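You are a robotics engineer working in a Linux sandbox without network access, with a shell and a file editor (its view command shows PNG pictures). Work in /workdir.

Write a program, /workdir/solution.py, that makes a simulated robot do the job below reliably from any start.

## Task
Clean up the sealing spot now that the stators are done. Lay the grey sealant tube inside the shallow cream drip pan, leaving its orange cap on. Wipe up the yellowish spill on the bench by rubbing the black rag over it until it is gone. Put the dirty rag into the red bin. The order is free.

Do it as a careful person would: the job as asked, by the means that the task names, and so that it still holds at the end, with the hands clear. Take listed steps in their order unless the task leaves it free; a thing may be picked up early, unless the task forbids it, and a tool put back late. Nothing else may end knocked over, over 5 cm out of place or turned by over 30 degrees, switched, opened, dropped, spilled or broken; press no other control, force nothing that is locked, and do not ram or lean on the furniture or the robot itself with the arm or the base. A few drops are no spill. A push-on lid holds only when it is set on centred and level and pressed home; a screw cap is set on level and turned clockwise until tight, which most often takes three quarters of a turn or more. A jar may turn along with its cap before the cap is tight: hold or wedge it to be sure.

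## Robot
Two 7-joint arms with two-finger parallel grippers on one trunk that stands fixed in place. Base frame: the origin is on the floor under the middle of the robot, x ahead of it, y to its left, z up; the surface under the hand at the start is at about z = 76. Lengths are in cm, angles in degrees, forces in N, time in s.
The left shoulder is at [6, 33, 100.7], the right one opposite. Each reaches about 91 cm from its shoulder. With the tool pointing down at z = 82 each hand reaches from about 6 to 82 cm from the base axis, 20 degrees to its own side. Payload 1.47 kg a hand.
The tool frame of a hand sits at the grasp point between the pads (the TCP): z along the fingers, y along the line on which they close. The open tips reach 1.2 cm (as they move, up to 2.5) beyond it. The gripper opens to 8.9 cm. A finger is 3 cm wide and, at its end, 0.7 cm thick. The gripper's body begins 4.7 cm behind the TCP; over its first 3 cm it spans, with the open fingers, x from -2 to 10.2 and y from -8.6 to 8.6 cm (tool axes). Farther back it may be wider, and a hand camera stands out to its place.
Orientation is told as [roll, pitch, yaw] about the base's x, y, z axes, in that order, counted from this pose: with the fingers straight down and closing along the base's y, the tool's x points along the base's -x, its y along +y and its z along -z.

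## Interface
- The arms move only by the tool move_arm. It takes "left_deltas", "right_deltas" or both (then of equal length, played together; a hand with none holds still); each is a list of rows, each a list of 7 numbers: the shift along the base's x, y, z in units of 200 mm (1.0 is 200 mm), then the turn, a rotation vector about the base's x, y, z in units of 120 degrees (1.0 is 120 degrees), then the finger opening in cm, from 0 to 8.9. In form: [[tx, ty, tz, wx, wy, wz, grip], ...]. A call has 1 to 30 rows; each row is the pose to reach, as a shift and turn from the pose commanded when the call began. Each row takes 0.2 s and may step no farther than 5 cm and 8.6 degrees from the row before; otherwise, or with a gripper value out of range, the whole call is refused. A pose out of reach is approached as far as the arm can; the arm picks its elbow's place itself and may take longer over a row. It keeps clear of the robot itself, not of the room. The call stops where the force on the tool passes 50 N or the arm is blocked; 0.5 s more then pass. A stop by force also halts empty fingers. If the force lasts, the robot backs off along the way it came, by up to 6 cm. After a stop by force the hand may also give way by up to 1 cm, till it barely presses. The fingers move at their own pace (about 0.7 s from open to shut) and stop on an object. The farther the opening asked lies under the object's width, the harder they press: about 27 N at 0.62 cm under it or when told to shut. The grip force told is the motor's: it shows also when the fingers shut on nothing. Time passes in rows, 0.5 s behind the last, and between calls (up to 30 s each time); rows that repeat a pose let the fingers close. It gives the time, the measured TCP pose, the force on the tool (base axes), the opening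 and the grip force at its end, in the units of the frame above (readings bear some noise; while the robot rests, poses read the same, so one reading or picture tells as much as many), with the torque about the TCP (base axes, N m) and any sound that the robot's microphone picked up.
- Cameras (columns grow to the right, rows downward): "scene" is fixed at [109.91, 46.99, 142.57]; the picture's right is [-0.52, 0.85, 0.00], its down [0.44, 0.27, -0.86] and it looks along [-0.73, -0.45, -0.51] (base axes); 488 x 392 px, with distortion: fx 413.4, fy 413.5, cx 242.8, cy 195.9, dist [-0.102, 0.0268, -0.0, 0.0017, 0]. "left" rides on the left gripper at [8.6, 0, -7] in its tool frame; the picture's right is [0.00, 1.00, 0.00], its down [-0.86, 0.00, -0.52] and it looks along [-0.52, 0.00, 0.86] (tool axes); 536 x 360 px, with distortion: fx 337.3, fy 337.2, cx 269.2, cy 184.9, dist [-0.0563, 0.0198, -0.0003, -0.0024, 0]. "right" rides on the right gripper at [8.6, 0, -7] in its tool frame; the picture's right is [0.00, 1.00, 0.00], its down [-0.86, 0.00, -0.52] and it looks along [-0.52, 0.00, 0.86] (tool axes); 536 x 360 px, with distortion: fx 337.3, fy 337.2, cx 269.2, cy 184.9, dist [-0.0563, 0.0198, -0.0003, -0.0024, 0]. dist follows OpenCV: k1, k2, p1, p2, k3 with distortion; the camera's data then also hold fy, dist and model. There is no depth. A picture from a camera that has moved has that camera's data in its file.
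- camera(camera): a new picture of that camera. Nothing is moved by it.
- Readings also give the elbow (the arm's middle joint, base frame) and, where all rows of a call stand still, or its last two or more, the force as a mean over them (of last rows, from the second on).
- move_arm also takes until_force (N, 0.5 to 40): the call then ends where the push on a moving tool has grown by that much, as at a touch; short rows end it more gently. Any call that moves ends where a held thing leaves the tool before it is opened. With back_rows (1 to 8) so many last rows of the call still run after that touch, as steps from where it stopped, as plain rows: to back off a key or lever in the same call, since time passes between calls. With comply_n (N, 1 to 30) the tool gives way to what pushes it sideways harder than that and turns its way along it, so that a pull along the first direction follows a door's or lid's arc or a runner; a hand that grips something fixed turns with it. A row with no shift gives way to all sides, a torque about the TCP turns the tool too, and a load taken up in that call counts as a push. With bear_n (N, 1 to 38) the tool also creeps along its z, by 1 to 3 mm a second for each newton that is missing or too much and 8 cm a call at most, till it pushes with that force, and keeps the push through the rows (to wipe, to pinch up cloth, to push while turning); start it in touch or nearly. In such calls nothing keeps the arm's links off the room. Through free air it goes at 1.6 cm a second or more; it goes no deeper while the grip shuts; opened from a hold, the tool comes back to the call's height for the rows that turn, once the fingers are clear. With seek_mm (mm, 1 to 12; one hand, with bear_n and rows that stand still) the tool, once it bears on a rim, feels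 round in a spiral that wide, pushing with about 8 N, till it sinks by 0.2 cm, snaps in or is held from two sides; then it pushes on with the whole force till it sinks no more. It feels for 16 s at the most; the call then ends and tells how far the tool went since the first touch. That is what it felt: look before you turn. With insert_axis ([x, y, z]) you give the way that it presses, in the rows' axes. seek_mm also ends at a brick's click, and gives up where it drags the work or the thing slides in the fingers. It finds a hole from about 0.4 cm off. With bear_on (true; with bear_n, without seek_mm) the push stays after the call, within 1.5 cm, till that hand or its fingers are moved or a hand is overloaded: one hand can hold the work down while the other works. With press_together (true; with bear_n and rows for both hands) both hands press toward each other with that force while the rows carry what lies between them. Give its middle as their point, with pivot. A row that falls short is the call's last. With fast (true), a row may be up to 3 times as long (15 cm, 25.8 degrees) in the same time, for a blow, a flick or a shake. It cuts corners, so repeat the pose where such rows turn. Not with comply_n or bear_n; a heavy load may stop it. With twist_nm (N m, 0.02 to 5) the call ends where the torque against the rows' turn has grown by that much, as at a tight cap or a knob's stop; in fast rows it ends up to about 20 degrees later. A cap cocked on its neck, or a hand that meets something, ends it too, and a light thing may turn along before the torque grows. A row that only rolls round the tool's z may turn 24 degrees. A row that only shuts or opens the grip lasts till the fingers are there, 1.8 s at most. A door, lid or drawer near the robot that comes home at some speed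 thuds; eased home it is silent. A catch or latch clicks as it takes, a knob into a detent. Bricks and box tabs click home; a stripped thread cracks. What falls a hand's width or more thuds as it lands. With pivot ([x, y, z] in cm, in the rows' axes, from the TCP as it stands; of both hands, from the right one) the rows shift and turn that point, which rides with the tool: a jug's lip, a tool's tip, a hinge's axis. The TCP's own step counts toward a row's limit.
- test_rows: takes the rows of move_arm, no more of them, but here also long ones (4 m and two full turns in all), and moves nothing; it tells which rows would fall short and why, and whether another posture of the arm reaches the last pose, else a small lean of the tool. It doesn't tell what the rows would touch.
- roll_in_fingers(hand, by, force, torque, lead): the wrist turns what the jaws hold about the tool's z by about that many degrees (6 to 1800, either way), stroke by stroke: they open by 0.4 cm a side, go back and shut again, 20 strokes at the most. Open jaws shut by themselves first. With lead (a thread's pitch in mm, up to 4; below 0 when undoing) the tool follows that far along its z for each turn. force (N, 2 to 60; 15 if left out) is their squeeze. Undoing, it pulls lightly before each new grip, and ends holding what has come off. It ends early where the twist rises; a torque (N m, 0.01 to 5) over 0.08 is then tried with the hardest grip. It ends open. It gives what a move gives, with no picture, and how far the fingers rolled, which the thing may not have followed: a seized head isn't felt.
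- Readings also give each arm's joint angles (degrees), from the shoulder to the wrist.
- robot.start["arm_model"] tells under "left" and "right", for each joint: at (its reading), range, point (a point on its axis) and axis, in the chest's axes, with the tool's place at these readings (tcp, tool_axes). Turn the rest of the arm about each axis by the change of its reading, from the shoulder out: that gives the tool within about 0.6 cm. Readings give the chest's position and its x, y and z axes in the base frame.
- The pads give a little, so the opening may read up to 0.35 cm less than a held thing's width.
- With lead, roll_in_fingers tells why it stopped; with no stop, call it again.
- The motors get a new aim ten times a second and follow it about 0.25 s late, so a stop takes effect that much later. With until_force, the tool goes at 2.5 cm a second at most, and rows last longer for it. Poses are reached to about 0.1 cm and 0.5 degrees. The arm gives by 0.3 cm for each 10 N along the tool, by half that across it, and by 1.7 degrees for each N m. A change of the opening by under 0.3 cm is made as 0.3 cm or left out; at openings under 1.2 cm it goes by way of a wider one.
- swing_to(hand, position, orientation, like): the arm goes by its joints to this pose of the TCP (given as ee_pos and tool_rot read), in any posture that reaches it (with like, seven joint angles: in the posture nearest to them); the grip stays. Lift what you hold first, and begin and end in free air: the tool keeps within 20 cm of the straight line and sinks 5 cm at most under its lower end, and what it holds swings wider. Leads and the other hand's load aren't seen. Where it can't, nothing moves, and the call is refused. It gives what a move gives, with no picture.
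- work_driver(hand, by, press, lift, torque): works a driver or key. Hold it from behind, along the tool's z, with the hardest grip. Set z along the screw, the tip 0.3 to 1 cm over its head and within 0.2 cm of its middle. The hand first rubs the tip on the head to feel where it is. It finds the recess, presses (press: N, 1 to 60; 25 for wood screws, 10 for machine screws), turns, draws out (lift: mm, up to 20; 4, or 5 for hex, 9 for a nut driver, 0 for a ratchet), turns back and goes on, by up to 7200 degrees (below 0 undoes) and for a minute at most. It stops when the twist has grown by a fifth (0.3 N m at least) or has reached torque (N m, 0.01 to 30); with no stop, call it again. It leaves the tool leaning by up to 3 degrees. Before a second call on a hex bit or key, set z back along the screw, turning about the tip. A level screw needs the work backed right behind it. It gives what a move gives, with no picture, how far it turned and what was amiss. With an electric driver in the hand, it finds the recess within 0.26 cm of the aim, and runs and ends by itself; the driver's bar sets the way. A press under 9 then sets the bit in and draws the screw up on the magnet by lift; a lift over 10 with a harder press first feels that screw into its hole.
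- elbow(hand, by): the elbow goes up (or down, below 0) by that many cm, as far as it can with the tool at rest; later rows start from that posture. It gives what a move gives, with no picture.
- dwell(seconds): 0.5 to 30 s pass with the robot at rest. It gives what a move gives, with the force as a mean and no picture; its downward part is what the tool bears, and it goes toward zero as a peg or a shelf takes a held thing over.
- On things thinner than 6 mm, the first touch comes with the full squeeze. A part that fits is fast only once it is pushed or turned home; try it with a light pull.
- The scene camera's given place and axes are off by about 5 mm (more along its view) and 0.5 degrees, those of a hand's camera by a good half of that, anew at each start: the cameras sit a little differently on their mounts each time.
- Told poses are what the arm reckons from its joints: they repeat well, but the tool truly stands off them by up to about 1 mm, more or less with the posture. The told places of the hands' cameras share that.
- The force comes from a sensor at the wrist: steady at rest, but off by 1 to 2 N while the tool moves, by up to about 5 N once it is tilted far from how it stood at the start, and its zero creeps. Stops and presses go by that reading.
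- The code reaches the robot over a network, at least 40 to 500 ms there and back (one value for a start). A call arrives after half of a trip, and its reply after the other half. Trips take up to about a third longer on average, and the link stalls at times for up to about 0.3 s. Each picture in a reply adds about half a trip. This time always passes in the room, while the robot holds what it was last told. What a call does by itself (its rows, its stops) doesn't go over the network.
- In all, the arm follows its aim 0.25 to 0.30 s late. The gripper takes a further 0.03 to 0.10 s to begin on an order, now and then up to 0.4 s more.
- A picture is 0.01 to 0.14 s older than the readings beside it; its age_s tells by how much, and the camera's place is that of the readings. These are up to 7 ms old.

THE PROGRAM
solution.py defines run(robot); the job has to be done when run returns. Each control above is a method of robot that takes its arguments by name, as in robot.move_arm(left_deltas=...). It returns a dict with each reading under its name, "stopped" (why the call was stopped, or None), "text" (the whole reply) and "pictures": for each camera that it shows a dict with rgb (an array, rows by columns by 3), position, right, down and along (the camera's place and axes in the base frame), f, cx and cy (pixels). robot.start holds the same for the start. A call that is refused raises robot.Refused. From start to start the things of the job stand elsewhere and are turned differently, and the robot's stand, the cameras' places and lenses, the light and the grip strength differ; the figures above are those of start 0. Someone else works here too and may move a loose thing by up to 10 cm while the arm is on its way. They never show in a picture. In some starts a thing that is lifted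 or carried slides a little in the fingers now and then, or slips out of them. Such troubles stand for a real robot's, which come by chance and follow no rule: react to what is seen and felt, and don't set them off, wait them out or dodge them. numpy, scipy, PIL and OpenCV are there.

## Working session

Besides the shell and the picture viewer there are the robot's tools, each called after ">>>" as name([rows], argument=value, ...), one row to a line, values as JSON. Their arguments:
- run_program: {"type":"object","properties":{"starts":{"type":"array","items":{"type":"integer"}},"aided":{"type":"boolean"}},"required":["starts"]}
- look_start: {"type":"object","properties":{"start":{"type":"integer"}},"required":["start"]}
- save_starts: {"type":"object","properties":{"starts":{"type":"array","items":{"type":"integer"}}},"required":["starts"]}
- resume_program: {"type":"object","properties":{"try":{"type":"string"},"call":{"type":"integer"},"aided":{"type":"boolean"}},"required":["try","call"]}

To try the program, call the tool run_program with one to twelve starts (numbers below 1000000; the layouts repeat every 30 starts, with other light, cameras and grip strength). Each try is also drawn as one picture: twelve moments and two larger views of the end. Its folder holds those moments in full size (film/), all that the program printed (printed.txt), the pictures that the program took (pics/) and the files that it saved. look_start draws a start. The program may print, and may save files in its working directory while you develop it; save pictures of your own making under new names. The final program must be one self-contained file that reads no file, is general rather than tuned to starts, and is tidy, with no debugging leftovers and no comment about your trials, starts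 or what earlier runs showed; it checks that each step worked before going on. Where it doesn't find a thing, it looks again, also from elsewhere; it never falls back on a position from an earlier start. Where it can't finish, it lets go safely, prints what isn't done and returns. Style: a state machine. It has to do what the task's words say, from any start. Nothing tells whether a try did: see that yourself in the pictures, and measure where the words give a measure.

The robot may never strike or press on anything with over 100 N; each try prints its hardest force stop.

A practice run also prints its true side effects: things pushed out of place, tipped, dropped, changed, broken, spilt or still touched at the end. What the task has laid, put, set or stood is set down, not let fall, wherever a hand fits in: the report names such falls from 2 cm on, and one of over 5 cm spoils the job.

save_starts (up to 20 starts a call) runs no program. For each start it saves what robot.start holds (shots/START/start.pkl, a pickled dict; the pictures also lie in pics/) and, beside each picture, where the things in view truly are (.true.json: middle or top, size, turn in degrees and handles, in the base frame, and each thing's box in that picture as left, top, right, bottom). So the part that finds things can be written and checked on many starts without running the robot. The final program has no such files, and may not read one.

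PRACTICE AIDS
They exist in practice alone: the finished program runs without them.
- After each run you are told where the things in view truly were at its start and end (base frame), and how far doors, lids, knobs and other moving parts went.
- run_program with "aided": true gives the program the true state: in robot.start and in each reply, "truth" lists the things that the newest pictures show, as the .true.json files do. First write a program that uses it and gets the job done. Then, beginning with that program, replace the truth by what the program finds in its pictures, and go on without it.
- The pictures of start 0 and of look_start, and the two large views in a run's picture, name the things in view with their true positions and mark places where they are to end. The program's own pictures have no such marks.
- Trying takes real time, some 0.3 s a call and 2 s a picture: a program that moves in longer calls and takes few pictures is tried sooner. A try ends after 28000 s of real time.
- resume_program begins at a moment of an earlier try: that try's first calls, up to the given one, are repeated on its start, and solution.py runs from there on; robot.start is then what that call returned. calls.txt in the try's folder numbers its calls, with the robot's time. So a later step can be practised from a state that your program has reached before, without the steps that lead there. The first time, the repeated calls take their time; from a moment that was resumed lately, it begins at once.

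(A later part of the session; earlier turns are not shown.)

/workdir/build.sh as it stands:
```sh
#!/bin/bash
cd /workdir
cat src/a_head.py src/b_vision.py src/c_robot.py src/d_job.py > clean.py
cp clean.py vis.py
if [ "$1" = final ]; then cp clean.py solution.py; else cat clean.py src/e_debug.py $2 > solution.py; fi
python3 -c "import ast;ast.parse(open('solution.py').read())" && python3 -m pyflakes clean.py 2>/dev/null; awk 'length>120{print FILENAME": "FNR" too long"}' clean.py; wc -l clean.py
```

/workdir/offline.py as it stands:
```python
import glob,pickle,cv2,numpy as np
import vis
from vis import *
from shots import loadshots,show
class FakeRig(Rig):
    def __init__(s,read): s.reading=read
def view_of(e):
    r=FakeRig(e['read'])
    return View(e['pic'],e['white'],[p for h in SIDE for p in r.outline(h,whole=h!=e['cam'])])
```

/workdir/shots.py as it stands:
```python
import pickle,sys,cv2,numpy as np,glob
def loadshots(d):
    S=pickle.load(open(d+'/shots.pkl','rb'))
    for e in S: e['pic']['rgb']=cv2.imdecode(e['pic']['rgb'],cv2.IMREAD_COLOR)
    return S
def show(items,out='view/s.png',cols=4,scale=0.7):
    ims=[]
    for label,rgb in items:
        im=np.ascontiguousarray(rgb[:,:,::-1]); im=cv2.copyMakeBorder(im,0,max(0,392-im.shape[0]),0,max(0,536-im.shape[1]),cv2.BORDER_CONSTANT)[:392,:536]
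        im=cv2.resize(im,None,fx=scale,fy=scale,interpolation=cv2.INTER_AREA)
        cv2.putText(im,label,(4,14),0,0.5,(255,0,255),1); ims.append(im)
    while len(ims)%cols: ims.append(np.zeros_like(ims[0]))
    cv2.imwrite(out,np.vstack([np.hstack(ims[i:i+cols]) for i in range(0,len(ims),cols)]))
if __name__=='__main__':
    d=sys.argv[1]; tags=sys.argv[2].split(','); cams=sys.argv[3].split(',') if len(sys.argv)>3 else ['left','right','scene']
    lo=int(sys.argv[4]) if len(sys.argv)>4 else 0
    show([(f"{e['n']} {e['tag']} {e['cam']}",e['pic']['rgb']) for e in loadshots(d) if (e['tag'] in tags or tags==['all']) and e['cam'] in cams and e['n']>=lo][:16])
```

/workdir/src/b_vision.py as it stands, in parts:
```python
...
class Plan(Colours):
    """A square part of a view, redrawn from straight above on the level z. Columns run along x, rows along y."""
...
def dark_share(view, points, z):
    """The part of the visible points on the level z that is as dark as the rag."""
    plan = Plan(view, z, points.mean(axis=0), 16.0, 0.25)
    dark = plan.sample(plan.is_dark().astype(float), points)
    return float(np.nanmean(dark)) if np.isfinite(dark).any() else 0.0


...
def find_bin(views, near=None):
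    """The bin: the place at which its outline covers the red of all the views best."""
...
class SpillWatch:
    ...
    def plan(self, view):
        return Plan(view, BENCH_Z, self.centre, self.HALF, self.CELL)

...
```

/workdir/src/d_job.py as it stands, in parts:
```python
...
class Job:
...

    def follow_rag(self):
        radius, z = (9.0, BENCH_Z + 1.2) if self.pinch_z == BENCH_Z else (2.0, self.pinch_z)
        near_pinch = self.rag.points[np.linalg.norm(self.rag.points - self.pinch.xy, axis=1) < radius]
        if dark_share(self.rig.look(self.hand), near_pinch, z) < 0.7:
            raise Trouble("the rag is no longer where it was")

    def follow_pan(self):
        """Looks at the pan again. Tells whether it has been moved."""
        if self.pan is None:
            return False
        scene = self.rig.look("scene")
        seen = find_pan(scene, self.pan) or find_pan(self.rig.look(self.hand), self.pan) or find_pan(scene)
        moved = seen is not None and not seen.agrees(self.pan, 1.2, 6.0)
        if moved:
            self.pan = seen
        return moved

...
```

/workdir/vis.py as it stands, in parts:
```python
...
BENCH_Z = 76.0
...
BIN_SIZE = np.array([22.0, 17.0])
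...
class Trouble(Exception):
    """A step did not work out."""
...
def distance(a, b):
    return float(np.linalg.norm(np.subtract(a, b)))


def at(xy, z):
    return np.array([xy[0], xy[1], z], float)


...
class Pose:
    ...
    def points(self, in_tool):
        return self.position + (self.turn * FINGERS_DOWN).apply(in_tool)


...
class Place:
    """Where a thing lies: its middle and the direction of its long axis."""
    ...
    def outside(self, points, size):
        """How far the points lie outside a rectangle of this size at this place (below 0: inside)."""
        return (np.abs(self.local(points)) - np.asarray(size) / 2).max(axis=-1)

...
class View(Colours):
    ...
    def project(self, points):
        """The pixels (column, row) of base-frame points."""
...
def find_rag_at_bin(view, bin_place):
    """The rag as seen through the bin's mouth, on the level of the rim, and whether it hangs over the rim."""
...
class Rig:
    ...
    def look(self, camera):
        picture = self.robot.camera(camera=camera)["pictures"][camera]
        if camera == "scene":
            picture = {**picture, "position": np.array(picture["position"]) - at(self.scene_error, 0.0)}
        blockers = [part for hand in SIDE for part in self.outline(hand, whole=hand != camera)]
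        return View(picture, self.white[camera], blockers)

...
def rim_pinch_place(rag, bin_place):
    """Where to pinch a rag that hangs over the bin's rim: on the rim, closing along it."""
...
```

>>> run_program(starts=[27,32,33,47,49], aided=true)

```text
start 27: the program ran to its end; ended at 80 s after 58 calls; force stops 0; side effects: rag was laid on the spill, not wiped over it; picture: runs/019_start27/film.png
truly, at the start (base frame, cm): sealant tube middle [44.3, -13.0, 77.2], turned 0.0 degrees; drip pan middle [62.7, -4.0, 76.8], turned -89.0 degrees; rag middle [45.0, 6.9, 76.9], its own corners [[37.1, 8.0, 76.1], [38.3, -1.1, 76.6], [53.6, 7.8, 77.0], [51.6, 13.3, 76.0]], 59% lying open; reject bin middle [42.5, 31.0, 79.7], turned 88.0 degrees; sealed stator middle [44.0, -40.3, 80.2], turned 157.0 degrees; nozzle cap middle [51.1, -13.0, 77.8], turned 0.0 degrees; test button middle [61.0, 27.0, 81.4], slid to -0.0 (shut 0.0, open 0.4); bare stator middle [43.8, -40.6, 77.4], turned -109.0 degrees; bare stator middle [55.0, -40.4, 80.2], turned -90.0 degrees; bare stator middle [54.8, -40.6, 77.4], turned -58.0 degrees; tester power switch middle [65.8, 32.0, 82.2], turned to -0.0 degrees (shut 0.0, open 50.0); tester lid middle [64.2, 41.5, 84.7], turned to -0.0 degrees (shut 0.0, open 95.0); sealed stator middle [44.0, -52.5, 80.2], turned -62.0 degrees; grooved block middle [65.0, 13.0, 76.5], turned -90.0 degrees; contact pad middle [64.5, 41.5, 83.7], slid to -0.0 (shut 0.0, open 0.3); bare stator middle [66.0, -40.5, 80.2], turned 160.0 degrees
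truly, at the end (base frame, cm): sealant tube middle [44.3, -13.0, 77.2], turned 0.0 degrees; drip pan middle [62.7, -4.0, 76.8], turned -89.0 degrees; rag middle [44.3, 32.2, 77.3], its own corners [[40.1, 30.1, 77.2], [44.7, 26.6, 76.4], [49.6, 37.7, 76.5], [42.8, 40.2, 76.9]], 44% lying open; reject bin middle [42.5, 30.7, 79.7], turned 88.0 degrees; test button middle [61.0, 27.0, 81.4], slid to -0.0 (shut 0.0, open 0.4); rubber stamp middle [41.0, 74.0, 79.9], turned -86.0 degrees; pad of batch slips middle [42.5, 59.0, 76.4], turned -86.0 degrees; tester power switch middle [65.8, 32.0, 82.2], turned to -0.0 degrees (shut 0.0, open 50.0); tester lid middle [64.2, 41.5, 84.7], turned to -0.0 degrees (shut 0.0, open 95.0); contact pad middle [64.5, 41.5, 83.7], slid to -0.0 (shut 0.0, open 0.3); marker pen middle [57.0, 58.5, 76.9], turned -8.0 degrees; grooved block middle [65.0, 13.0, 76.5], turned -90.0 degrees; ink pad middle [58.5, 71.5, 76.8], turned -90.0 degrees; insulation tester middle [68.0, 36.0, 82.7], turned -90.0 degrees
truly, parts that move: test button slides from 0 (shut) to 4 (open) mm: -0 at the start, -0 to -0 on the way, -0 at the end; tester power switch turns from 0 (shut) to 50 (open) degrees: -0 at the start, -0 to -0 on the way, -0 at the end; tester lid turns from 0 (shut) to 95 (open) degrees: -0 at the start, -0 to -0 on the way, -0 at the end; contact pad slides from 0 (shut) to 3 (open) mm: -0 at the start, -0 to -0 on the way, -0 at the end; solvent spray trigger turns from 0 (shut) to 20 (open) degrees: -0 at the start, -0 to -0 on the way, -0 at the end; tool drawer slides from 0 (shut) to 300 (open) mm: 0 at the start, 0 to 0 on the way, 0 at the end
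scenario ragrim
BIN_RAG: injected slip
Done: laying the tube in the drip pan
Done: wiping up the spill
Done: putting the rag into the red bin
visits {'SEEK_RAG': 3, 'TAKE_RAG': 2, 'BIN_RAG': 2} t 79.4

start 32: the program ran to its end; ended at 76 s after 59 calls; force stops 0; side effects: rag was laid on the spill, not wiped over it; picture: runs/019_start32/film.png
truly, at the start (base frame, cm): sealant tube middle [49.3, -18.0, 77.2], turned 0.0 degrees; drip pan middle [67.7, -9.0, 76.8], turned -89.0 degrees; rag middle [50.0, 1.9, 76.9], its own corners [[42.1, 3.0, 76.1], [43.3, -6.1, 76.6], [58.6, 2.8, 77.0], [56.6, 8.3, 76.0]], 59% lying open; reject bin middle [47.9, 28.3, 79.7], turned -91.0 degrees; sealed stator middle [49.0, -45.3, 80.2], turned 157.0 degrees; test button middle [66.0, 22.0, 81.4], slid to -0.0 (shut 0.0, open 0.4); nozzle cap middle [56.1, -18.0, 77.8], turned 0.0 degrees; bare stator middle [48.8, -45.6, 77.4], turned -109.0 degrees; bare stator middle [60.0, -45.4, 80.2], turned -90.0 degrees
truly, at the end (base frame, cm): sealant tube middle [49.3, -18.0, 77.2], turned 0.0 degrees; drip pan middle [67.7, -9.0, 76.8], turned -89.0 degrees; rag middle [49.8, 31.0, 77.6], its own corners [[56.1, 31.2, 77.9], [52.8, 36.7, 76.4], [43.6, 27.6, 76.5], [50.4, 25.3, 76.8]], 41% lying open; reject bin middle [47.9, 28.0, 79.7], turned -92.0 degrees; test button middle [66.0, 22.0, 81.4], slid to -0.0 (shut 0.0, open 0.4); rubber stamp middle [46.0, 69.0, 79.9], turned -86.0 degrees; tester power switch middle [70.8, 27.0, 82.2], turned to -0.0 degrees (shut 0.0, open 50.0); pad of batch slips middle [47.5, 54.0, 76.4], turned -86.0 degrees; tester lid middle [69.2, 36.5, 84.7], turned to -0.0 degrees (shut 0.0, open 95.0); contact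 pad middle [69.5, 36.5, 83.7], slid to -0.0 (shut 0.0, open 0.3); grooved block middle [70.0, 8.0, 76.5], turned -90.0 degrees; insulation tester middle [73.0, 31.0, 82.7], turned -90.0 degrees; ink pad middle [63.5, 66.5, 76.8], turned -90.0 degrees; marker pen middle [62.0, 53.5, 76.9], turned -8.0 degrees
truly, parts that move: test button slides from 0 (shut) to 4 (open) mm: -0 at the start, -0 to -0 on the way, -0 at the end; tester power switch turns from 0 (shut) to 50 (open) degrees: -0 at the start, -0 to -0 on the way, -0 at the end; tester lid turns from 0 (shut) to 95 (open) degrees: -0 at the start, -0 to -0 on the way, -0 at the end; contact pad slides from 0 (shut) to 3 (open) mm: -0 at the start, -0 to -0 on the way, -0 at the end; solvent spray trigger turns from 0 (shut) to 20 (open) degrees: -0 at the start, -0 to -0 on the way, -0 at the end; tool drawer slides from 0 (shut) to 300 (open) mm: 0 at the start, 0 to 0 on the way, 0 at the end
scenario ragrim2
BIN_RAG: injected slip
Done: laying the tube in the drip pan
Done: wiping up the spill
Done: putting the rag into the red bin
visits {'SEEK_RAG': 3, 'TAKE_RAG': 2, 'BIN_RAG': 2} t 76.3

start 33: the program ran to its end; ended at 126 s after 96 calls; force stops 0; side effects: rag was laid on the spill, not wiped over it; picture: runs/019_start33/film.png
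truly, at the start (base frame, cm): sealant tube middle [44.3, -18.0, 77.2], turned 0.0 degrees; drip pan middle [62.7, -9.0, 76.8], turned -89.0 degrees; rag middle [45.0, 1.9, 76.9], its own corners [[37.1, 3.0, 76.1], [38.3, -6.1, 76.6], [53.6, 2.8, 77.0], [51.6, 8.3, 76.0]], 59% lying open; reject bin middle [43.8, 22.5, 79.7], turned -95.0 degrees; sealed stator middle [44.0, -45.3, 80.2], turned 157.0 degrees; nozzle cap middle [51.1, -18.0, 77.8], turned 0.0 degrees; test button middle [61.0, 22.0, 81.4], slid to -0.0 (shut 0.0, open 0.4); bare stator middle [43.8, -45.6, 77.4], turned -109.0 degrees; bare stator middle [55.0, -45.4, 80.2], turned -90.0 degrees; bare stator middle [54.8, -45.6, 77.4], turned -58.0 degrees; tester power switch middle [65.8, 27.0, 82.2], turned to -0.0 degrees (shut 0.0, open 50.0); grooved block middle [65.0, 8.0, 76.5], turned -90.0 degrees
truly, at the end (base frame, cm): sealant tube middle [44.3, -18.0, 77.2], turned 0.0 degrees; drip pan middle [62.7, -9.0, 76.8], turned -89.0 degrees; rag middle [44.4, 13.6, 80.1], its own corners [[39.9, 10.7, 81.2], [43.8, 8.8, 76.7], [48.3, 17.5, 76.6], [44.2, 20.4, 76.4]], 35% lying open; reject bin middle [43.8, 22.5, 79.7], turned -95.0 degrees; rubber stamp middle [41.0, 69.0, 79.9], turned -86.0 degrees; pad of batch slips middle [42.5, 54.0, 76.4], turned -86.0 degrees; nozzle cap middle [51.1, -18.0, 77.8], turned 0.0 degrees; ink pad middle [58.5, 66.5, 76.8], turned -90.0 degrees; marker pen middle [57.0, 53.5, 76.9], turned -8.0 degrees
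truly, parts that move: test button slides from 0 (shut) to 4 (open) mm: -0 at the start, -0 to -0 on the way, -0 at the end; tester power switch turns from 0 (shut) to 50 (open) degrees: -0 at the start, -0 to -0 on the way, -0 at the end; tester lid turns from 0 (shut) to 95 (open) degrees: -0 at the start, -0 to -0 on the way, -0 at the end; contact pad slides from 0 (shut) to 3 (open) mm: -0 at the start, -0 to -0 on the way, -0 at the end; tool drawer slides from 0 (shut) to 300 (open) mm: 0 at the start, 0 to 0 on the way, 0 at the end
scenario ragrim3
BIN_RAG: injected slip
TAKE_RAG: the rag is no longer where it was
TAKE_RAG: the rag is no longer where it was
TAKE_RAG: the rag is no longer where it was
TAKE_RAG: the rag is no longer where it was
TAKE_RAG: the rag is no longer where it was
TAKE_RAG: the rag is no longer where it was
TAKE_RAG: the rag is no longer where it was
Done: laying the tube in the drip pan
Done: wiping up the spill
NOT done: putting the rag into the red bin
visits {'SEEK_RAG': 8, 'TAKE_RAG': 8, 'RECOVER': 8} t 125.7

start 47: the program ran to its end; ended at 83 s after 64 calls; force stops 0; side effects: rag was laid on the spill, not wiped over it; picture: runs/019_start47/film.png
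truly, at the start (base frame, cm): sealant tube middle [49.3, -23.0, 77.2], turned 0.0 degrees; drip pan middle [67.7, -14.0, 76.8], turned -89.0 degrees; rag middle [50.0, -3.1, 76.9], its own corners [[42.1, -2.0, 76.1], [43.3, -11.1, 76.6], [58.6, -2.2, 77.0], [56.6, 3.3, 76.0]], 59% lying open; reject bin middle [48.0, 25.1, 79.7], turned -86.0 degrees; nozzle cap middle [56.1, -23.0, 77.8], turned 0.0 degrees; sealed stator middle [49.0, -50.3, 80.2], turned 157.0 degrees; bare stator middle [48.8, -50.6, 77.4], turned -109.0 degrees; bare stator middle [60.0, -50.4, 80.2], turned -90.0 degrees; bare stator middle [59.8, -50.6, 77.4], turned -58.0 degrees; sealed stator middle [49.0, -62.5, 80.2], turned -62.0 degrees; bare stator middle [71.0, -50.5, 80.2], turned 160.0 degrees; bare stator middle [48.8, -62.6, 77.4], turned 28.0 degrees; test button middle [66.0, 17.0, 81.4], slid to -0.0 (shut 0.0, open 0.4); bare stator middle [70.8, -50.5, 77.4], turned -7.0 degrees; sealed stator middle [59.9, -62.4, 80.2], turned -28.0 degrees
truly, at the end (base frame, cm): sealant tube middle [49.3, -23.0, 77.2], turned 0.0 degrees; drip pan middle [67.7, -14.0, 76.8], turned -89.0 degrees; rag middle [48.9, 25.3, 77.4], its own corners [[46.3, 17.8, 76.5], [52.0, 18.8, 76.6], [49.7, 33.5, 76.5], [44.1, 31.8, 76.4]], 41% lying open; reject bin middle [48.0, 25.1, 79.7], turned -86.0 degrees; test button middle [66.0, 17.0, 81.4], slid to -0.0 (shut 0.0, open 0.4); rubber stamp middle [46.0, 64.0, 79.9], turned -86.0 degrees; tester lid middle [69.2, 31.5, 84.7], turned to -0.0 degrees (shut 0.0, open 95.0); tester power switch middle [70.8, 22.0, 82.2], turned to -0.0 degrees (shut 0.0, open 50.0); contact pad middle [69.5, 31.5, 83.7], slid to -0.0 (shut 0.0, open 0.3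); pad of batch slips middle [47.5, 49.0, 76.4], turned -86.0 degrees; grooved block middle [70.0, 3.0, 76.5], turned -90.0 degrees; insulation tester middle [73.0, 26.0, 82.7], turned -90.0 degrees; ink pad middle [63.5, 61.5, 76.8], turned -90.0 degrees; marker pen middle [62.0, 48.5, 76.9], turned -8.0 degrees
truly, parts that move: test button slides from 0 (shut) to 4 (open) mm: -0 at the start, -0 to -0 on the way, -0 at the end; tester power switch turns from 0 (shut) to 50 (open) degrees: -0 at the start, -0 to -0 on the way, -0 at the end; tester lid turns from 0 (shut) to 95 (open) degrees: -0 at the start, -0 to -0 on the way, -0 at the end; contact pad slides from 0 (shut) to 3 (open) mm: -0 at the start, -0 to -0 on the way, -0 at the end; solvent spray trigger turns from 0 (shut) to 20 (open) degrees: -0 at the start, -0 to -0 on the way, -0 at the end; tool drawer slides from 0 (shut) to 300 (open) mm: 0 at the start, 0 to 0 on the way, 0 at the end
scenario ragedge
BIN_RAG: injected slip
Done: laying the tube in the drip pan
Done: wiping up the spill
Done: putting the rag into the red bin
visits {'SEEK_RAG': 3, 'TAKE_RAG': 2, 'BIN_RAG': 2} t 82.5

start 49: the program ran to its end; ended at 42 s after 46 calls; force stops 0; side effects: rag was laid on the spill, not wiped over it; picture: runs/019_start49/film.png
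truly, at the start (base frame, cm): sealant tube middle [49.3, -18.0, 77.2], turned 0.0 degrees; drip pan middle [67.7, -9.0, 76.8], turned -89.0 degrees; rag middle [50.0, 1.9, 76.9], its own corners [[42.1, 3.0, 76.1], [43.3, -6.1, 76.6], [58.6, 2.8, 77.0], [56.6, 8.3, 76.0]], 59% lying open; reject bin middle [46.6, 27.3, 79.7], turned -95.0 degrees; nozzle cap middle [56.1, -18.0, 77.8], turned 0.0 degrees; sealed stator middle [49.0, -45.3, 80.2], turned 157.0 degrees; bare stator middle [48.8, -45.6, 77.4], turned -109.0 degrees; bare stator middle [60.0, -45.4, 80.2], turned -90.0 degrees; test button middle [66.0, 22.0, 81.4], slid to -0.0 (shut 0.0, open 0.4); bare stator middle [59.8, -45.6, 77.4], turned -58.0 degrees
truly, at the end (base frame, cm): sealant tube middle [49.3, -18.0, 77.2], turned 0.0 degrees; drip pan middle [67.7, -9.0, 76.8], turned -89.0 degrees; rag middle [47.8, 27.8, 77.4], its own corners [[40.9, 25.6, 76.5], [45.7, 18.8, 76.7], [53.4, 28.9, 76.5], [53.1, 34.6, 76.4]], 50% lying open; reject bin middle [46.6, 27.3, 79.7], turned -95.0 degrees; test button middle [66.0, 22.0, 81.4], slid to -0.0 (shut 0.0, open 0.4); rubber stamp middle [46.0, 69.0, 79.9], turned -86.0 degrees; pad of batch slips middle [47.5, 54.0, 76.4], turned -86.0 degrees; tester power switch middle [70.8, 27.0, 82.2], turned to -0.0 degrees (shut 0.0, open 50.0); tester lid middle [69.2, 36.5, 84.7], turned to -0.0 degrees (shut 0.0, open 95.0); contact pad middle [69.5, 36.5, 83.7], slid to -0.0 (shut 0.0, open 0.3); grooved block middle [70.0, 8.0, 76.5], turned -90.0 degrees; ink pad middle [63.5, 66.5, 76.8], turned -90.0 degrees; marker pen middle [62.0, 53.5, 76.9], turned -8.0 degrees; insulation tester middle [73.0, 31.0, 82.7], turned -90.0 degrees
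truly, parts that move: test button slides from 0 (shut) to 4 (open) mm: -0 at the start, -0 to -0 on the way, -0 at the end; tester power switch turns from 0 (shut) to 50 (open) degrees: -0 at the start, -0 to -0 on the way, -0 at the end; tester lid turns from 0 (shut) to 95 (open) degrees: -0 at the start, -0 to -0 on the way, -0 at the end; contact pad slides from 0 (shut) to 3 (open) mm: -0 at the start, -0 to -0 on the way, -0 at the end; tool drawer slides from 0 (shut) to 300 (open) mm: 0 at the start, 0 to 0 on the way, 0 at the end
scenario binmoved
Done: laying the tube in the drip pan
Done: wiping up the spill
Done: putting the rag into the red bin
visits {'SEEK_RAG': 2, 'BIN_RAG': 2} t 42.4
```

```bash
cd /workdir && grep -n "TROUBLE\|^[A-Z]" runs/019_start33/log.txt | cut -c1-200 | head -14; python3 - <<'E' 2>/dev/null
from offline import *
import re
out=[]
d='runs/019_start33'; S=loadshots(d)
b=Place(np.array([43.8,22.5]),85)
k=0
for e in S:
    if e['n']<25 or e['n']>48: continue
    v=view_of(e); im=e['pic']['rgb'].copy()
    if e['tag']=='seek_rag':
        r,h=find_rag_at_bin(v,b)
        if r:
            px=v.project(np.c_[r.points,np.full(len(r.points),83.5)])[r.depths<0.3]
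            for u,w in px.astype(int): cv2.circle(im,(int(u),int(w)),1,(0,255,0),-1)
            p=rim_pinch_place(r,b); u,w=v.project(at(p.xy,83.5)); cv2.circle(im,(int(u),int(w)),4,(255,255,0),1); print(e['n'],e['cam'],p,r.area,h)
    out.append((f"{e['n']} {e['tag']} {e['cam']}",im))
show(out[:6],cols=3,scale=0.8)
E
```

```text
1:PREPARE tube None pan None rag None bin None spill None pinch None res None clean 0
4:SEEK_RAG tube (44.6,-18.0,-2) pan (63.1,-9.0,-88) rag (44.8,1.2,34) bin None spill (55.3,-29.2,-74) pinch None res None clean 0
7:TAKE_RAG tube (44.6,-18.0,-2) pan (63.1,-9.0,-88) rag (44.8,1.5,34) bin (44.4,22.0,85) spill (55.3,-29.2,-74) pinch (44.0,1.4,34) res None clean 0
17:RECOVER tube (44.6,-18.0,-2) pan (63.1,-9.0,-88) rag (44.8,1.5,34) bin (44.4,22.0,85) spill (55.3,-29.2,-74) pinch (44.0,1.4,34) res None clean 0
23:SEEK_RAG tube (44.6,-18.0,-2) pan (63.1,-9.0,-88) rag (44.8,1.5,34) bin (44.4,22.0,85) spill (55.3,-29.2,-74) pinch (44.0,1.4,34) res None clean 0
24:TAKE_RAG tube (44.6,-18.0,-2) pan (63.1,-9.0,-88) rag (44.5,11.0,33) bin (44.5,22.1,85) spill (55.3,-29.2,-74) pinch (43.3,11.5,85) res None clean 0
26:  TROUBLE Trouble('the rag is no longer where it was')
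27:RECOVER tube (44.6,-18.0,-2) pan (63.1,-9.0,-88) rag (44.5,11.0,33) bin (44.5,22.1,85) spill (55.3,-29.2,-74) pinch (43.3,11.5,85) res None clean 0
34:SEEK_RAG tube (44.6,-18.0,-2) pan (63.1,-9.0,-88) rag (44.5,11.0,33) bin (44.5,22.1,85) spill (55.3,-29.2,-74) pinch (43.3,11.5,85) res None clean 0
35:TAKE_RAG tube (44.6,-18.0,-2) pan (63.1,-9.0,-88) rag (45.5,11.4,38) bin (44.5,22.0,85) spill (55.3,-29.2,-74) pinch (43.7,11.4,85) res None clean 0
37:  TROUBLE Trouble('the rag is no longer where it was')
38:RECOVER tube (44.6,-18.0,-2) pan (63.1,-9.0,-88) rag (45.5,11.4,38) bin (44.5,22.0,85) spill (55.3,-29.2,-74) pinch (43.7,11.4,85) res None clean 0
45:SEEK_RAG tube (44.6,-18.0,-2) pan (63.1,-9.0,-88) rag (45.5,11.4,38) bin (44.5,22.0,85) spill (55.3,-29.2,-74) pinch (43.7,11.4,85) res None clean 0
46:TAKE_RAG tube (44.6,-18.0,-2) pan (63.1,-9.0,-88) rag (45.5,11.4,37) bin (44.5,22.0,85) spill (55.3,-29.2,-74) pinch (43.7,11.4,85) res None clean 0
27 left Place(xy=array([43.8, 11.7]), yaw=85.0) 114.24000000000002 True
28 right Place(xy=array([43.6, 11.7]), yaw=85.0) 49.76000000000001 True
37 left Place(xy=array([43.8, 11.7]), yaw=85.0) 114.24000000000002 True
38 right Place(xy=array([44. , 11.7]), yaw=85.0) 40.48000000000001 True
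47 left Place(xy=array([43.8, 11.7]), yaw=85.0) 114.64000000000003 True
48 right Place(xy=array([43.8, 11.7]), yaw=85.0) 40.48000000000001 True
```

View /workdir/view/s.png

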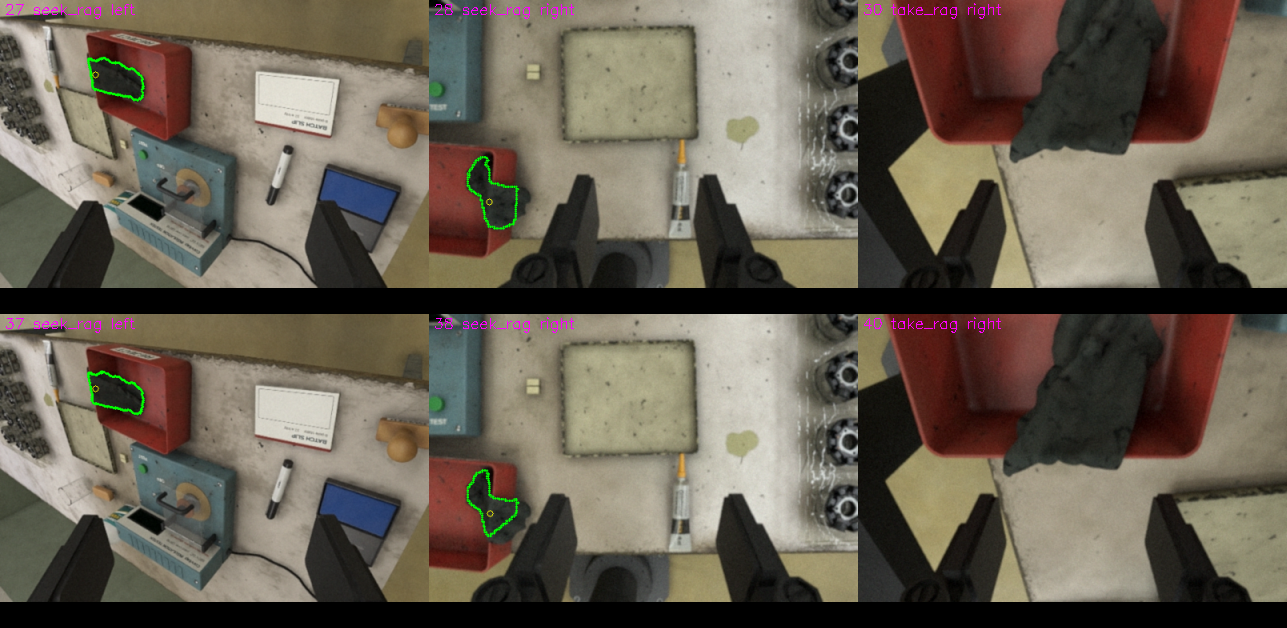

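```bash
cd /workdir && python3 - <<'E'
p='src/d_job.py'; s=open(p).read()
old=s[s.index("    def follow_rag(self):"):s.index("    def follow_pan(self):")]
new='''    def follow_rag(self):
        """Checks that the cloth round the pinch is still there. On the rim, its outer flap may be hidden."""
        away = np.linalg.norm(self.rag.points - self.pinch.xy, axis=1)
        near, z = away < 9.0, BENCH_Z + 1.2
        if self.pinch_z > BENCH_Z:
            near, z = (away < 2.5) & (self.bin.outside(self.rag.points, BIN_SIZE) < -0.3), self.pinch_z
        if dark_share(self.rig.look(self.hand), self.rag.points[near], z) < 0.7:
            raise Trouble("the rag is no longer where it was")

'''
s=s.replace(old,new)
open(p,'w').write(s)
p='src/b_vision.py'; s=open(p).read()
old='''    plan = Plan(view, z, points.mean(axis=0), 16.0, 0.25)
    dark = plan.sample'''
assert old in s
s=s.replace(old,'''    if not len(points):
        return 0.0
'''+old)
open(p,'w').write(s)
E
python3 mkscen.py 33=ragrim3 34=ragrim3 35=ragrim 36=ragrim2 && ./build.sh dev src/f_scen.py; python3 - <<'E' 2>/dev/null
from offline import *
import re
for d in ('runs/019_start33','runs/019_start27','runs/019_start32','runs/013_start27','runs/013_start32','runs/013_start33'):
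    S=loadshots(d); L=open(d+'/log.txt').read(); last=None
    m=re.findall(r'bin \(([-\d.]+),([-\d.]+),([-\d]+)\)',L); b=Place(np.array([float(m[-1][0]),float(m[-1][1])]),float(m[-1][2]))
    for i,e in enumerate(S[:40]):
        if e['tag']=='seek_rag' and e['cam']=='left' and S[i+1]['n']==e['n']+1:
            vs=sorted([view_of(e),view_of(S[i+1])],key=lambda v:distance(v.origin[:2],b.xy)); b=find_bin(vs,b)
            s=[x for x in (find_rag_at_bin(v,b) for v in vs) if x[0]]; last=s[0][0] if s and s[0][1] else None
        if e['tag']=='take_rag' and last:
            p=rim_pinch_place(last,b); away=np.linalg.norm(last.points-p.xy,axis=1); v=view_of(e)
            print(d,e['n'],round(dark_share(v,last.points[away<2],83.5),2),round(dark_share(v,last.points[(away<2.5)&(b.outside(last.points,BIN_SIZE)<-0.3)],83.5),2))
E
```

```text
1319 clean.py
runs/019_start33 30 0.44 0.98
runs/019_start33 40 0.5 0.98
runs/019_start33 50 0.52 0.98
runs/019_start33 60 0.51 0.98
runs/019_start33 70 0.5 0.98
runs/019_start33 80 0.51 0.98
runs/019_start33 90 0.51 0.99
runs/019_start27 30 1.0 1.0
runs/019_start27 32 1.0 1.0
runs/019_start32 30 0.96 0.84
runs/019_start32 32 0.93 0.74
runs/013_start27 42 1.0 0.99
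runs/013_start27 44 1.0 0.96
runs/013_start32 42 0.86 0.68
runs/013_start32 44 0.84 0.65
runs/013_start33 46 0.98 1.0
runs/013_start33 48 0.97 1.0
```

```bash
cd /workdir && python3 - <<'E'
p='src/d_job.py'; s=open(p).read()
old=s[s.index("    def follow_rag(self):"):s.index("    def follow_pan(self):")]
new='''    def follow_rag(self):
        """Checks that the cloth round the pinch is still there. On the rim, much of it hangs out of sight."""
        radius, z, least = (9.0, BENCH_Z + 1.2, 0.7) if self.pinch_z == BENCH_Z else (2.0, self.pinch_z, 0.2)
        near_pinch = self.rag.points[np.linalg.norm(self.rag.points - self.pinch.xy, axis=1) < radius]
        if dark_share(self.rig.look(self.hand), near_pinch, z) < least:
            raise Trouble("the rag is no longer where it was")

'''
s=s.replace(old,new)
open(p,'w').write(s)
p='src/b_vision.py'; s=open(p).read()
s=s.replace('''    if not len(points):
        return 0.0
''','')
open(p,'w').write(s)
E
python3 mkscen.py 33=ragrim3 34=ragrim3 36=ragrim2 && ./build.sh dev src/f_scen.py
```

```text
1315 clean.py
```

>>> run_program(starts=[33,34,36], aided=true)

```text
start 33: the program ran to its end; ended at 75 s after 55 calls; force stops 0; side effects: rag was laid on the spill, not wiped over it; picture: runs/020_start33/film.png
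truly, at the start (base frame, cm): sealant tube middle [44.3, -18.0, 77.2], turned 0.0 degrees; drip pan middle [62.7, -9.0, 76.8], turned -89.0 degrees; rag middle [45.0, 1.9, 76.9], its own corners [[37.1, 3.0, 76.1], [38.3, -6.1, 76.6], [53.6, 2.8, 77.0], [51.6, 8.3, 76.0]], 59% lying open; reject bin middle [43.8, 22.5, 79.7], turned -95.0 degrees; sealed stator middle [44.0, -45.3, 80.2], turned 157.0 degrees; nozzle cap middle [51.1, -18.0, 77.8], turned 0.0 degrees; test button middle [61.0, 22.0, 81.4], slid to -0.0 (shut 0.0, open 0.4); bare stator middle [43.8, -45.6, 77.4], turned -109.0 degrees; bare stator middle [55.0, -45.4, 80.2], turned -90.0 degrees; bare stator middle [54.8, -45.6, 77.4], turned -58.0 degrees; tester power switch middle [65.8, 27.0, 82.2], turned to -0.0 degrees (shut 0.0, open 50.0); grooved block middle [65.0, 8.0, 76.5], turned -90.0 degrees
truly, at the end (base frame, cm): sealant tube middle [44.3, -18.0, 77.2], turned 0.0 degrees; drip pan middle [62.7, -9.0, 76.8], turned -89.0 degrees; rag middle [45.0, 22.0, 77.6], its own corners [[42.9, 21.8, 79.6], [39.3, 15.4, 76.5], [50.6, 25.7, 76.4], [46.4, 29.6, 76.5]], 48% lying open; reject bin middle [43.8, 22.4, 79.7], turned -95.0 degrees; test button middle [61.0, 22.0, 81.4], slid to -0.0 (shut 0.0, open 0.4); rubber stamp middle [41.0, 69.0, 79.9], turned -86.0 degrees; tester power switch middle [65.8, 27.0, 82.2], turned to -0.0 degrees (shut 0.0, open 50.0); pad of batch slips middle [42.5, 54.0, 76.4], turned -86.0 degrees; tester lid middle [64.2, 36.5, 84.7], turned to -0.0 degrees (shut 0.0, open 95.0); contact pad middle [64.5, 36.5, 83.7], slid to -0.0 (shut 0.0, open 0.3); grooved block middle [65.0, 8.0, 76.5], turned -90.0 degrees; ink pad middle [58.5, 66.5,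 76.8], turned -90.0 degrees; marker pen middle [57.0, 53.5, 76.9], turned -8.0 degrees; insulation tester middle [68.0, 31.0, 82.7], turned -90.0 degrees; nozzle cap middle [51.1, -18.0, 77.8], turned 0.0 degrees
truly, parts that move: test button slides from 0 (shut) to 4 (open) mm: -0 at the start, -0 to -0 on the way, -0 at the end; tester power switch turns from 0 (shut) to 50 (open) degrees: -0 at the start, -0 to -0 on the way, -0 at the end; tester lid turns from 0 (shut) to 95 (open) degrees: -0 at the start, -0 to -0 on the way, -0 at the end; contact pad slides from 0 (shut) to 3 (open) mm: -0 at the start, -0 to -0 on the way, -0 at the end; tool drawer slides from 0 (shut) to 300 (open) mm: 0 at the start, 0 to 0 on the way, 0 at the end
scenario ragrim3
BIN_RAG: injected slip
Done: laying the tube in the drip pan
Done: wiping up the spill
Done: putting the rag into the red bin
visits {'SEEK_RAG': 3, 'TAKE_RAG': 2, 'BIN_RAG': 2} t 74.9

start 34: the program ran to its end; ended at 63 s after 57 calls; force stops 0; side effects: rag was laid on the spill, not wiped over it; picture: runs/020_start34/film.png
truly, at the start (base frame, cm): sealant tube middle [44.3, -18.0, 77.2], turned 0.0 degrees; drip pan middle [62.7, -9.0, 76.8], turned -89.0 degrees; rag middle [45.0, 1.9, 76.9], its own corners [[37.1, 3.0, 76.1], [38.3, -6.1, 76.6], [53.6, 2.8, 77.0], [51.6, 8.3, 76.0]], 59% lying open; reject bin middle [45.0, 23.3, 79.7], turned 88.0 degrees; test button middle [61.0, 22.0, 81.4], slid to -0.0 (shut 0.0, open 0.4); nozzle cap middle [51.1, -18.0, 77.8], turned 0.0 degrees; grooved block middle [65.0, 8.0, 76.5], turned -90.0 degrees; tester power switch middle [65.8, 27.0, 82.2], turned to -0.0 degrees (shut 0.0, open 50.0); sealed stator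 middle [44.0, -45.3, 80.2], turned 157.0 degrees; tester lid middle [64.2, 36.5, 84.7], turned to -0.0 degrees (shut 0.0, open 95.0); contact pad middle [64.5, 36.5, 83.7], slid to -0.0 (shut 0.0, open 0.3)
truly, at the end (base frame, cm): sealant tube middle [44.3, -18.0, 77.2], turned 0.0 degrees; drip pan middle [62.7, -9.0, 76.8], turned -89.0 degrees; rag middle [46.6, 25.6, 77.3], its own corners [[39.9, 22.8, 76.5], [45.7, 18.6, 76.4], [51.5, 30.5, 76.4], [49.1, 33.7, 76.8]], 53% lying open; reject bin middle [45.0, 23.2, 79.7], turned 88.0 degrees; test button middle [61.0, 22.0, 81.4], slid to -0.0 (shut 0.0, open 0.4); rubber stamp middle [41.0, 69.0, 79.9], turned -86.0 degrees; pad of batch slips middle [42.5, 54.0, 76.4], turned -86.0 degrees; tester power switch middle [65.8, 27.0, 82.2], turned to -0.0 degrees (shut 0.0, open 50.0); tester lid middle [64.2, 36.5, 84.7], turned to -0.0 degrees (shut 0.0, open 95.0); contact pad middle [64.5, 36.5, 83.7], slid to -0.0 (shut 0.0, open 0.3); grooved block middle [65.0, 8.0, 76.5], turned -90.0 degrees; ink pad middle [58.5, 66.5, 76.8], turned -90.0 degrees; marker pen middle [57.0, 53.5, 76.9], turned -8.0 degrees; insulation tester middle [68.0, 31.0, 82.7], turned -90.0 degrees; nozzle cap middle [51.1, -18.0, 77.8], turned 0.0 degrees
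truly, parts that move: test button slides from 0 (shut) to 4 (open) mm: -0 at the start, -0 to -0 on the way, -0 at the end; tester power switch turns from 0 (shut) to 50 (open) degrees: -0 at the start, -0 to -0 on the way, -0 at the end; tester lid turns from 0 (shut) to 95 (open) degrees: -0 at the start, -0 to -0 on the way, -0 at the end; contact pad slides from 0 (shut) to 3 (open) mm: -0 at the start, -0 to -0 on the way, -0 at the end; tool drawer slides from 0 (shut) to 300 (open) mm: 0 at the start, 0 to 0 on the way, 0 at the end
scenario ragrim3
BIN_RAG: injected slip
Done: laying the tube in the drip pan
Done: wiping up the spill
Done: putting the rag into the red bin
visits {'SEEK_RAG': 3, 'TAKE_RAG': 2, 'BIN_RAG': 2} t 63.5

start 36: the program ran to its end; ended at 95 s after 57 calls; force stops 0; side effects: rag was laid on the spill, not wiped over it; picture: runs/020_start36/film.png
truly, at the start (base frame, cm): sealant tube middle [49.3, -18.0, 77.2], turned 0.0 degrees; drip pan middle [67.7, -9.0, 76.8], turned -89.0 degrees; rag middle [50.0, 1.9, 76.9], its own corners [[42.1, 3.0, 76.1], [43.3, -6.1, 76.6], [58.6, 2.8, 77.0], [56.6, 8.3, 76.0]], 59% lying open; reject bin middle [50.4, 30.0, 79.7], turned -88.0 degrees; sealed stator middle [49.0, -45.3, 80.2], turned 157.0 degrees; nozzle cap middle [56.1, -18.0, 77.8], turned 0.0 degrees; bare stator middle [48.8, -45.6, 77.4], turned -109.0 degrees; test button middle [66.0, 22.0, 81.4], slid to -0.0 (shut 0.0, open 0.4); bare stator middle [60.0, -45.4, 80.2], turned -90.0 degrees
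truly, at the end (base frame, cm): sealant tube middle [49.3, -18.0, 77.2], turned 0.0 degrees; drip pan middle [67.7, -9.0, 76.8], turned -89.0 degrees; rag middle [49.5, 28.0, 77.4], its own corners [[43.9, 22.4, 77.6], [49.0, 23.8, 76.4], [53.6, 31.5, 76.4], [48.5, 35.9, 76.4]], 43% lying open; reject bin middle [50.4, 30.0, 79.7], turned -88.0 degrees; tester lid middle [69.2, 36.5, 84.7], turned to -0.0 degrees (shut 0.0, open 95.0); test button middle [66.0, 22.0, 81.4], slid to -0.0 (shut 0.0, open 0.4); contact pad middle [69.5, 36.5, 83.7], slid to -0.0 (shut 0.0, open 0.3); tester power switch middle [70.8, 27.0, 82.2], turned to -0.0 degrees (shut 0.0, open 50.0); sealed stator middle [49.0, -57.5, 80.2], turned -62.0 degrees; sealed stator middle [48.7, -69.3, 80.2], turned 100.0 degrees; insulation tester middle [73.0, 31.0, 82.7], turned -90.0 degrees; bare stator middle [48.8, -57.6, 77.4], turned 28.0 degrees; bare stator middle [48.9, -69.6, 77.4], turned 165.0 degrees; sealed stator middle [49.0, -45.3, 80.2], turned 157.0 degrees; pad of batch slips middle [47.5, 54.0, 76.4], turned -86.0 degrees; marker pen middle [62.0, 53.5, 76.9], turned -8.0 degrees
truly, parts that move: test button slides from 0 (shut) to 4 (open) mm: -0 at the start, -0 to -0 on the way, -0 at the end; tester power switch turns from 0 (shut) to 50 (open) degrees: -0 at the start, -0 to -0 on the way, -0 at the end; tester lid turns from 0 (shut) to 95 (open) degrees: -0 at the start, -0 to -0 on the way, -0 at the end; contact pad slides from 0 (shut) to 3 (open) mm: -0 at the start, -0 to -0 on the way, -0 at the end; solvent spray trigger turns from 0 (shut) to 20 (open) degrees: -0 at the start, -0 to -0 on the way, -0 at the end; tool drawer slides from 0 (shut) to 300 (open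) mm: 0 at the start, 0 to 0 on the way, 0 at the end
scenario ragrim2
BIN_RAG: injected slip
Done: laying the tube in the drip pan
Done: wiping up the spill
Done: putting the rag into the red bin
visits {'SEEK_RAG': 3, 'TAKE_RAG': 2, 'BIN_RAG': 2} t 95.1
```

```bash
cd /workdir && cp -r src src_v4 && ./build.sh final && python3 -m pyflakes solution.py; grep -n -i "open(\|pickle\|truth\|debug\|start [0-9]\|trial" solution.py; python3 - <<'E'
import re,ast
s=open('solution.py').read()
t=ast.parse(s)
names=[n.id for x in t.body if isinstance(x,ast.Assign) for n in x.targets if isinstance(n,ast.Name)]
names+=[n.name for n in ast.walk(t) if isinstance(n,(ast.FunctionDef,ast.ClassDef))]
print([n for n in names if len(re.findall(r'\b'+n+r'\b',s,flags=re.I))<2])
E
```

```text
1315 clean.py
[]
python3.13: No module named pyflakes
```

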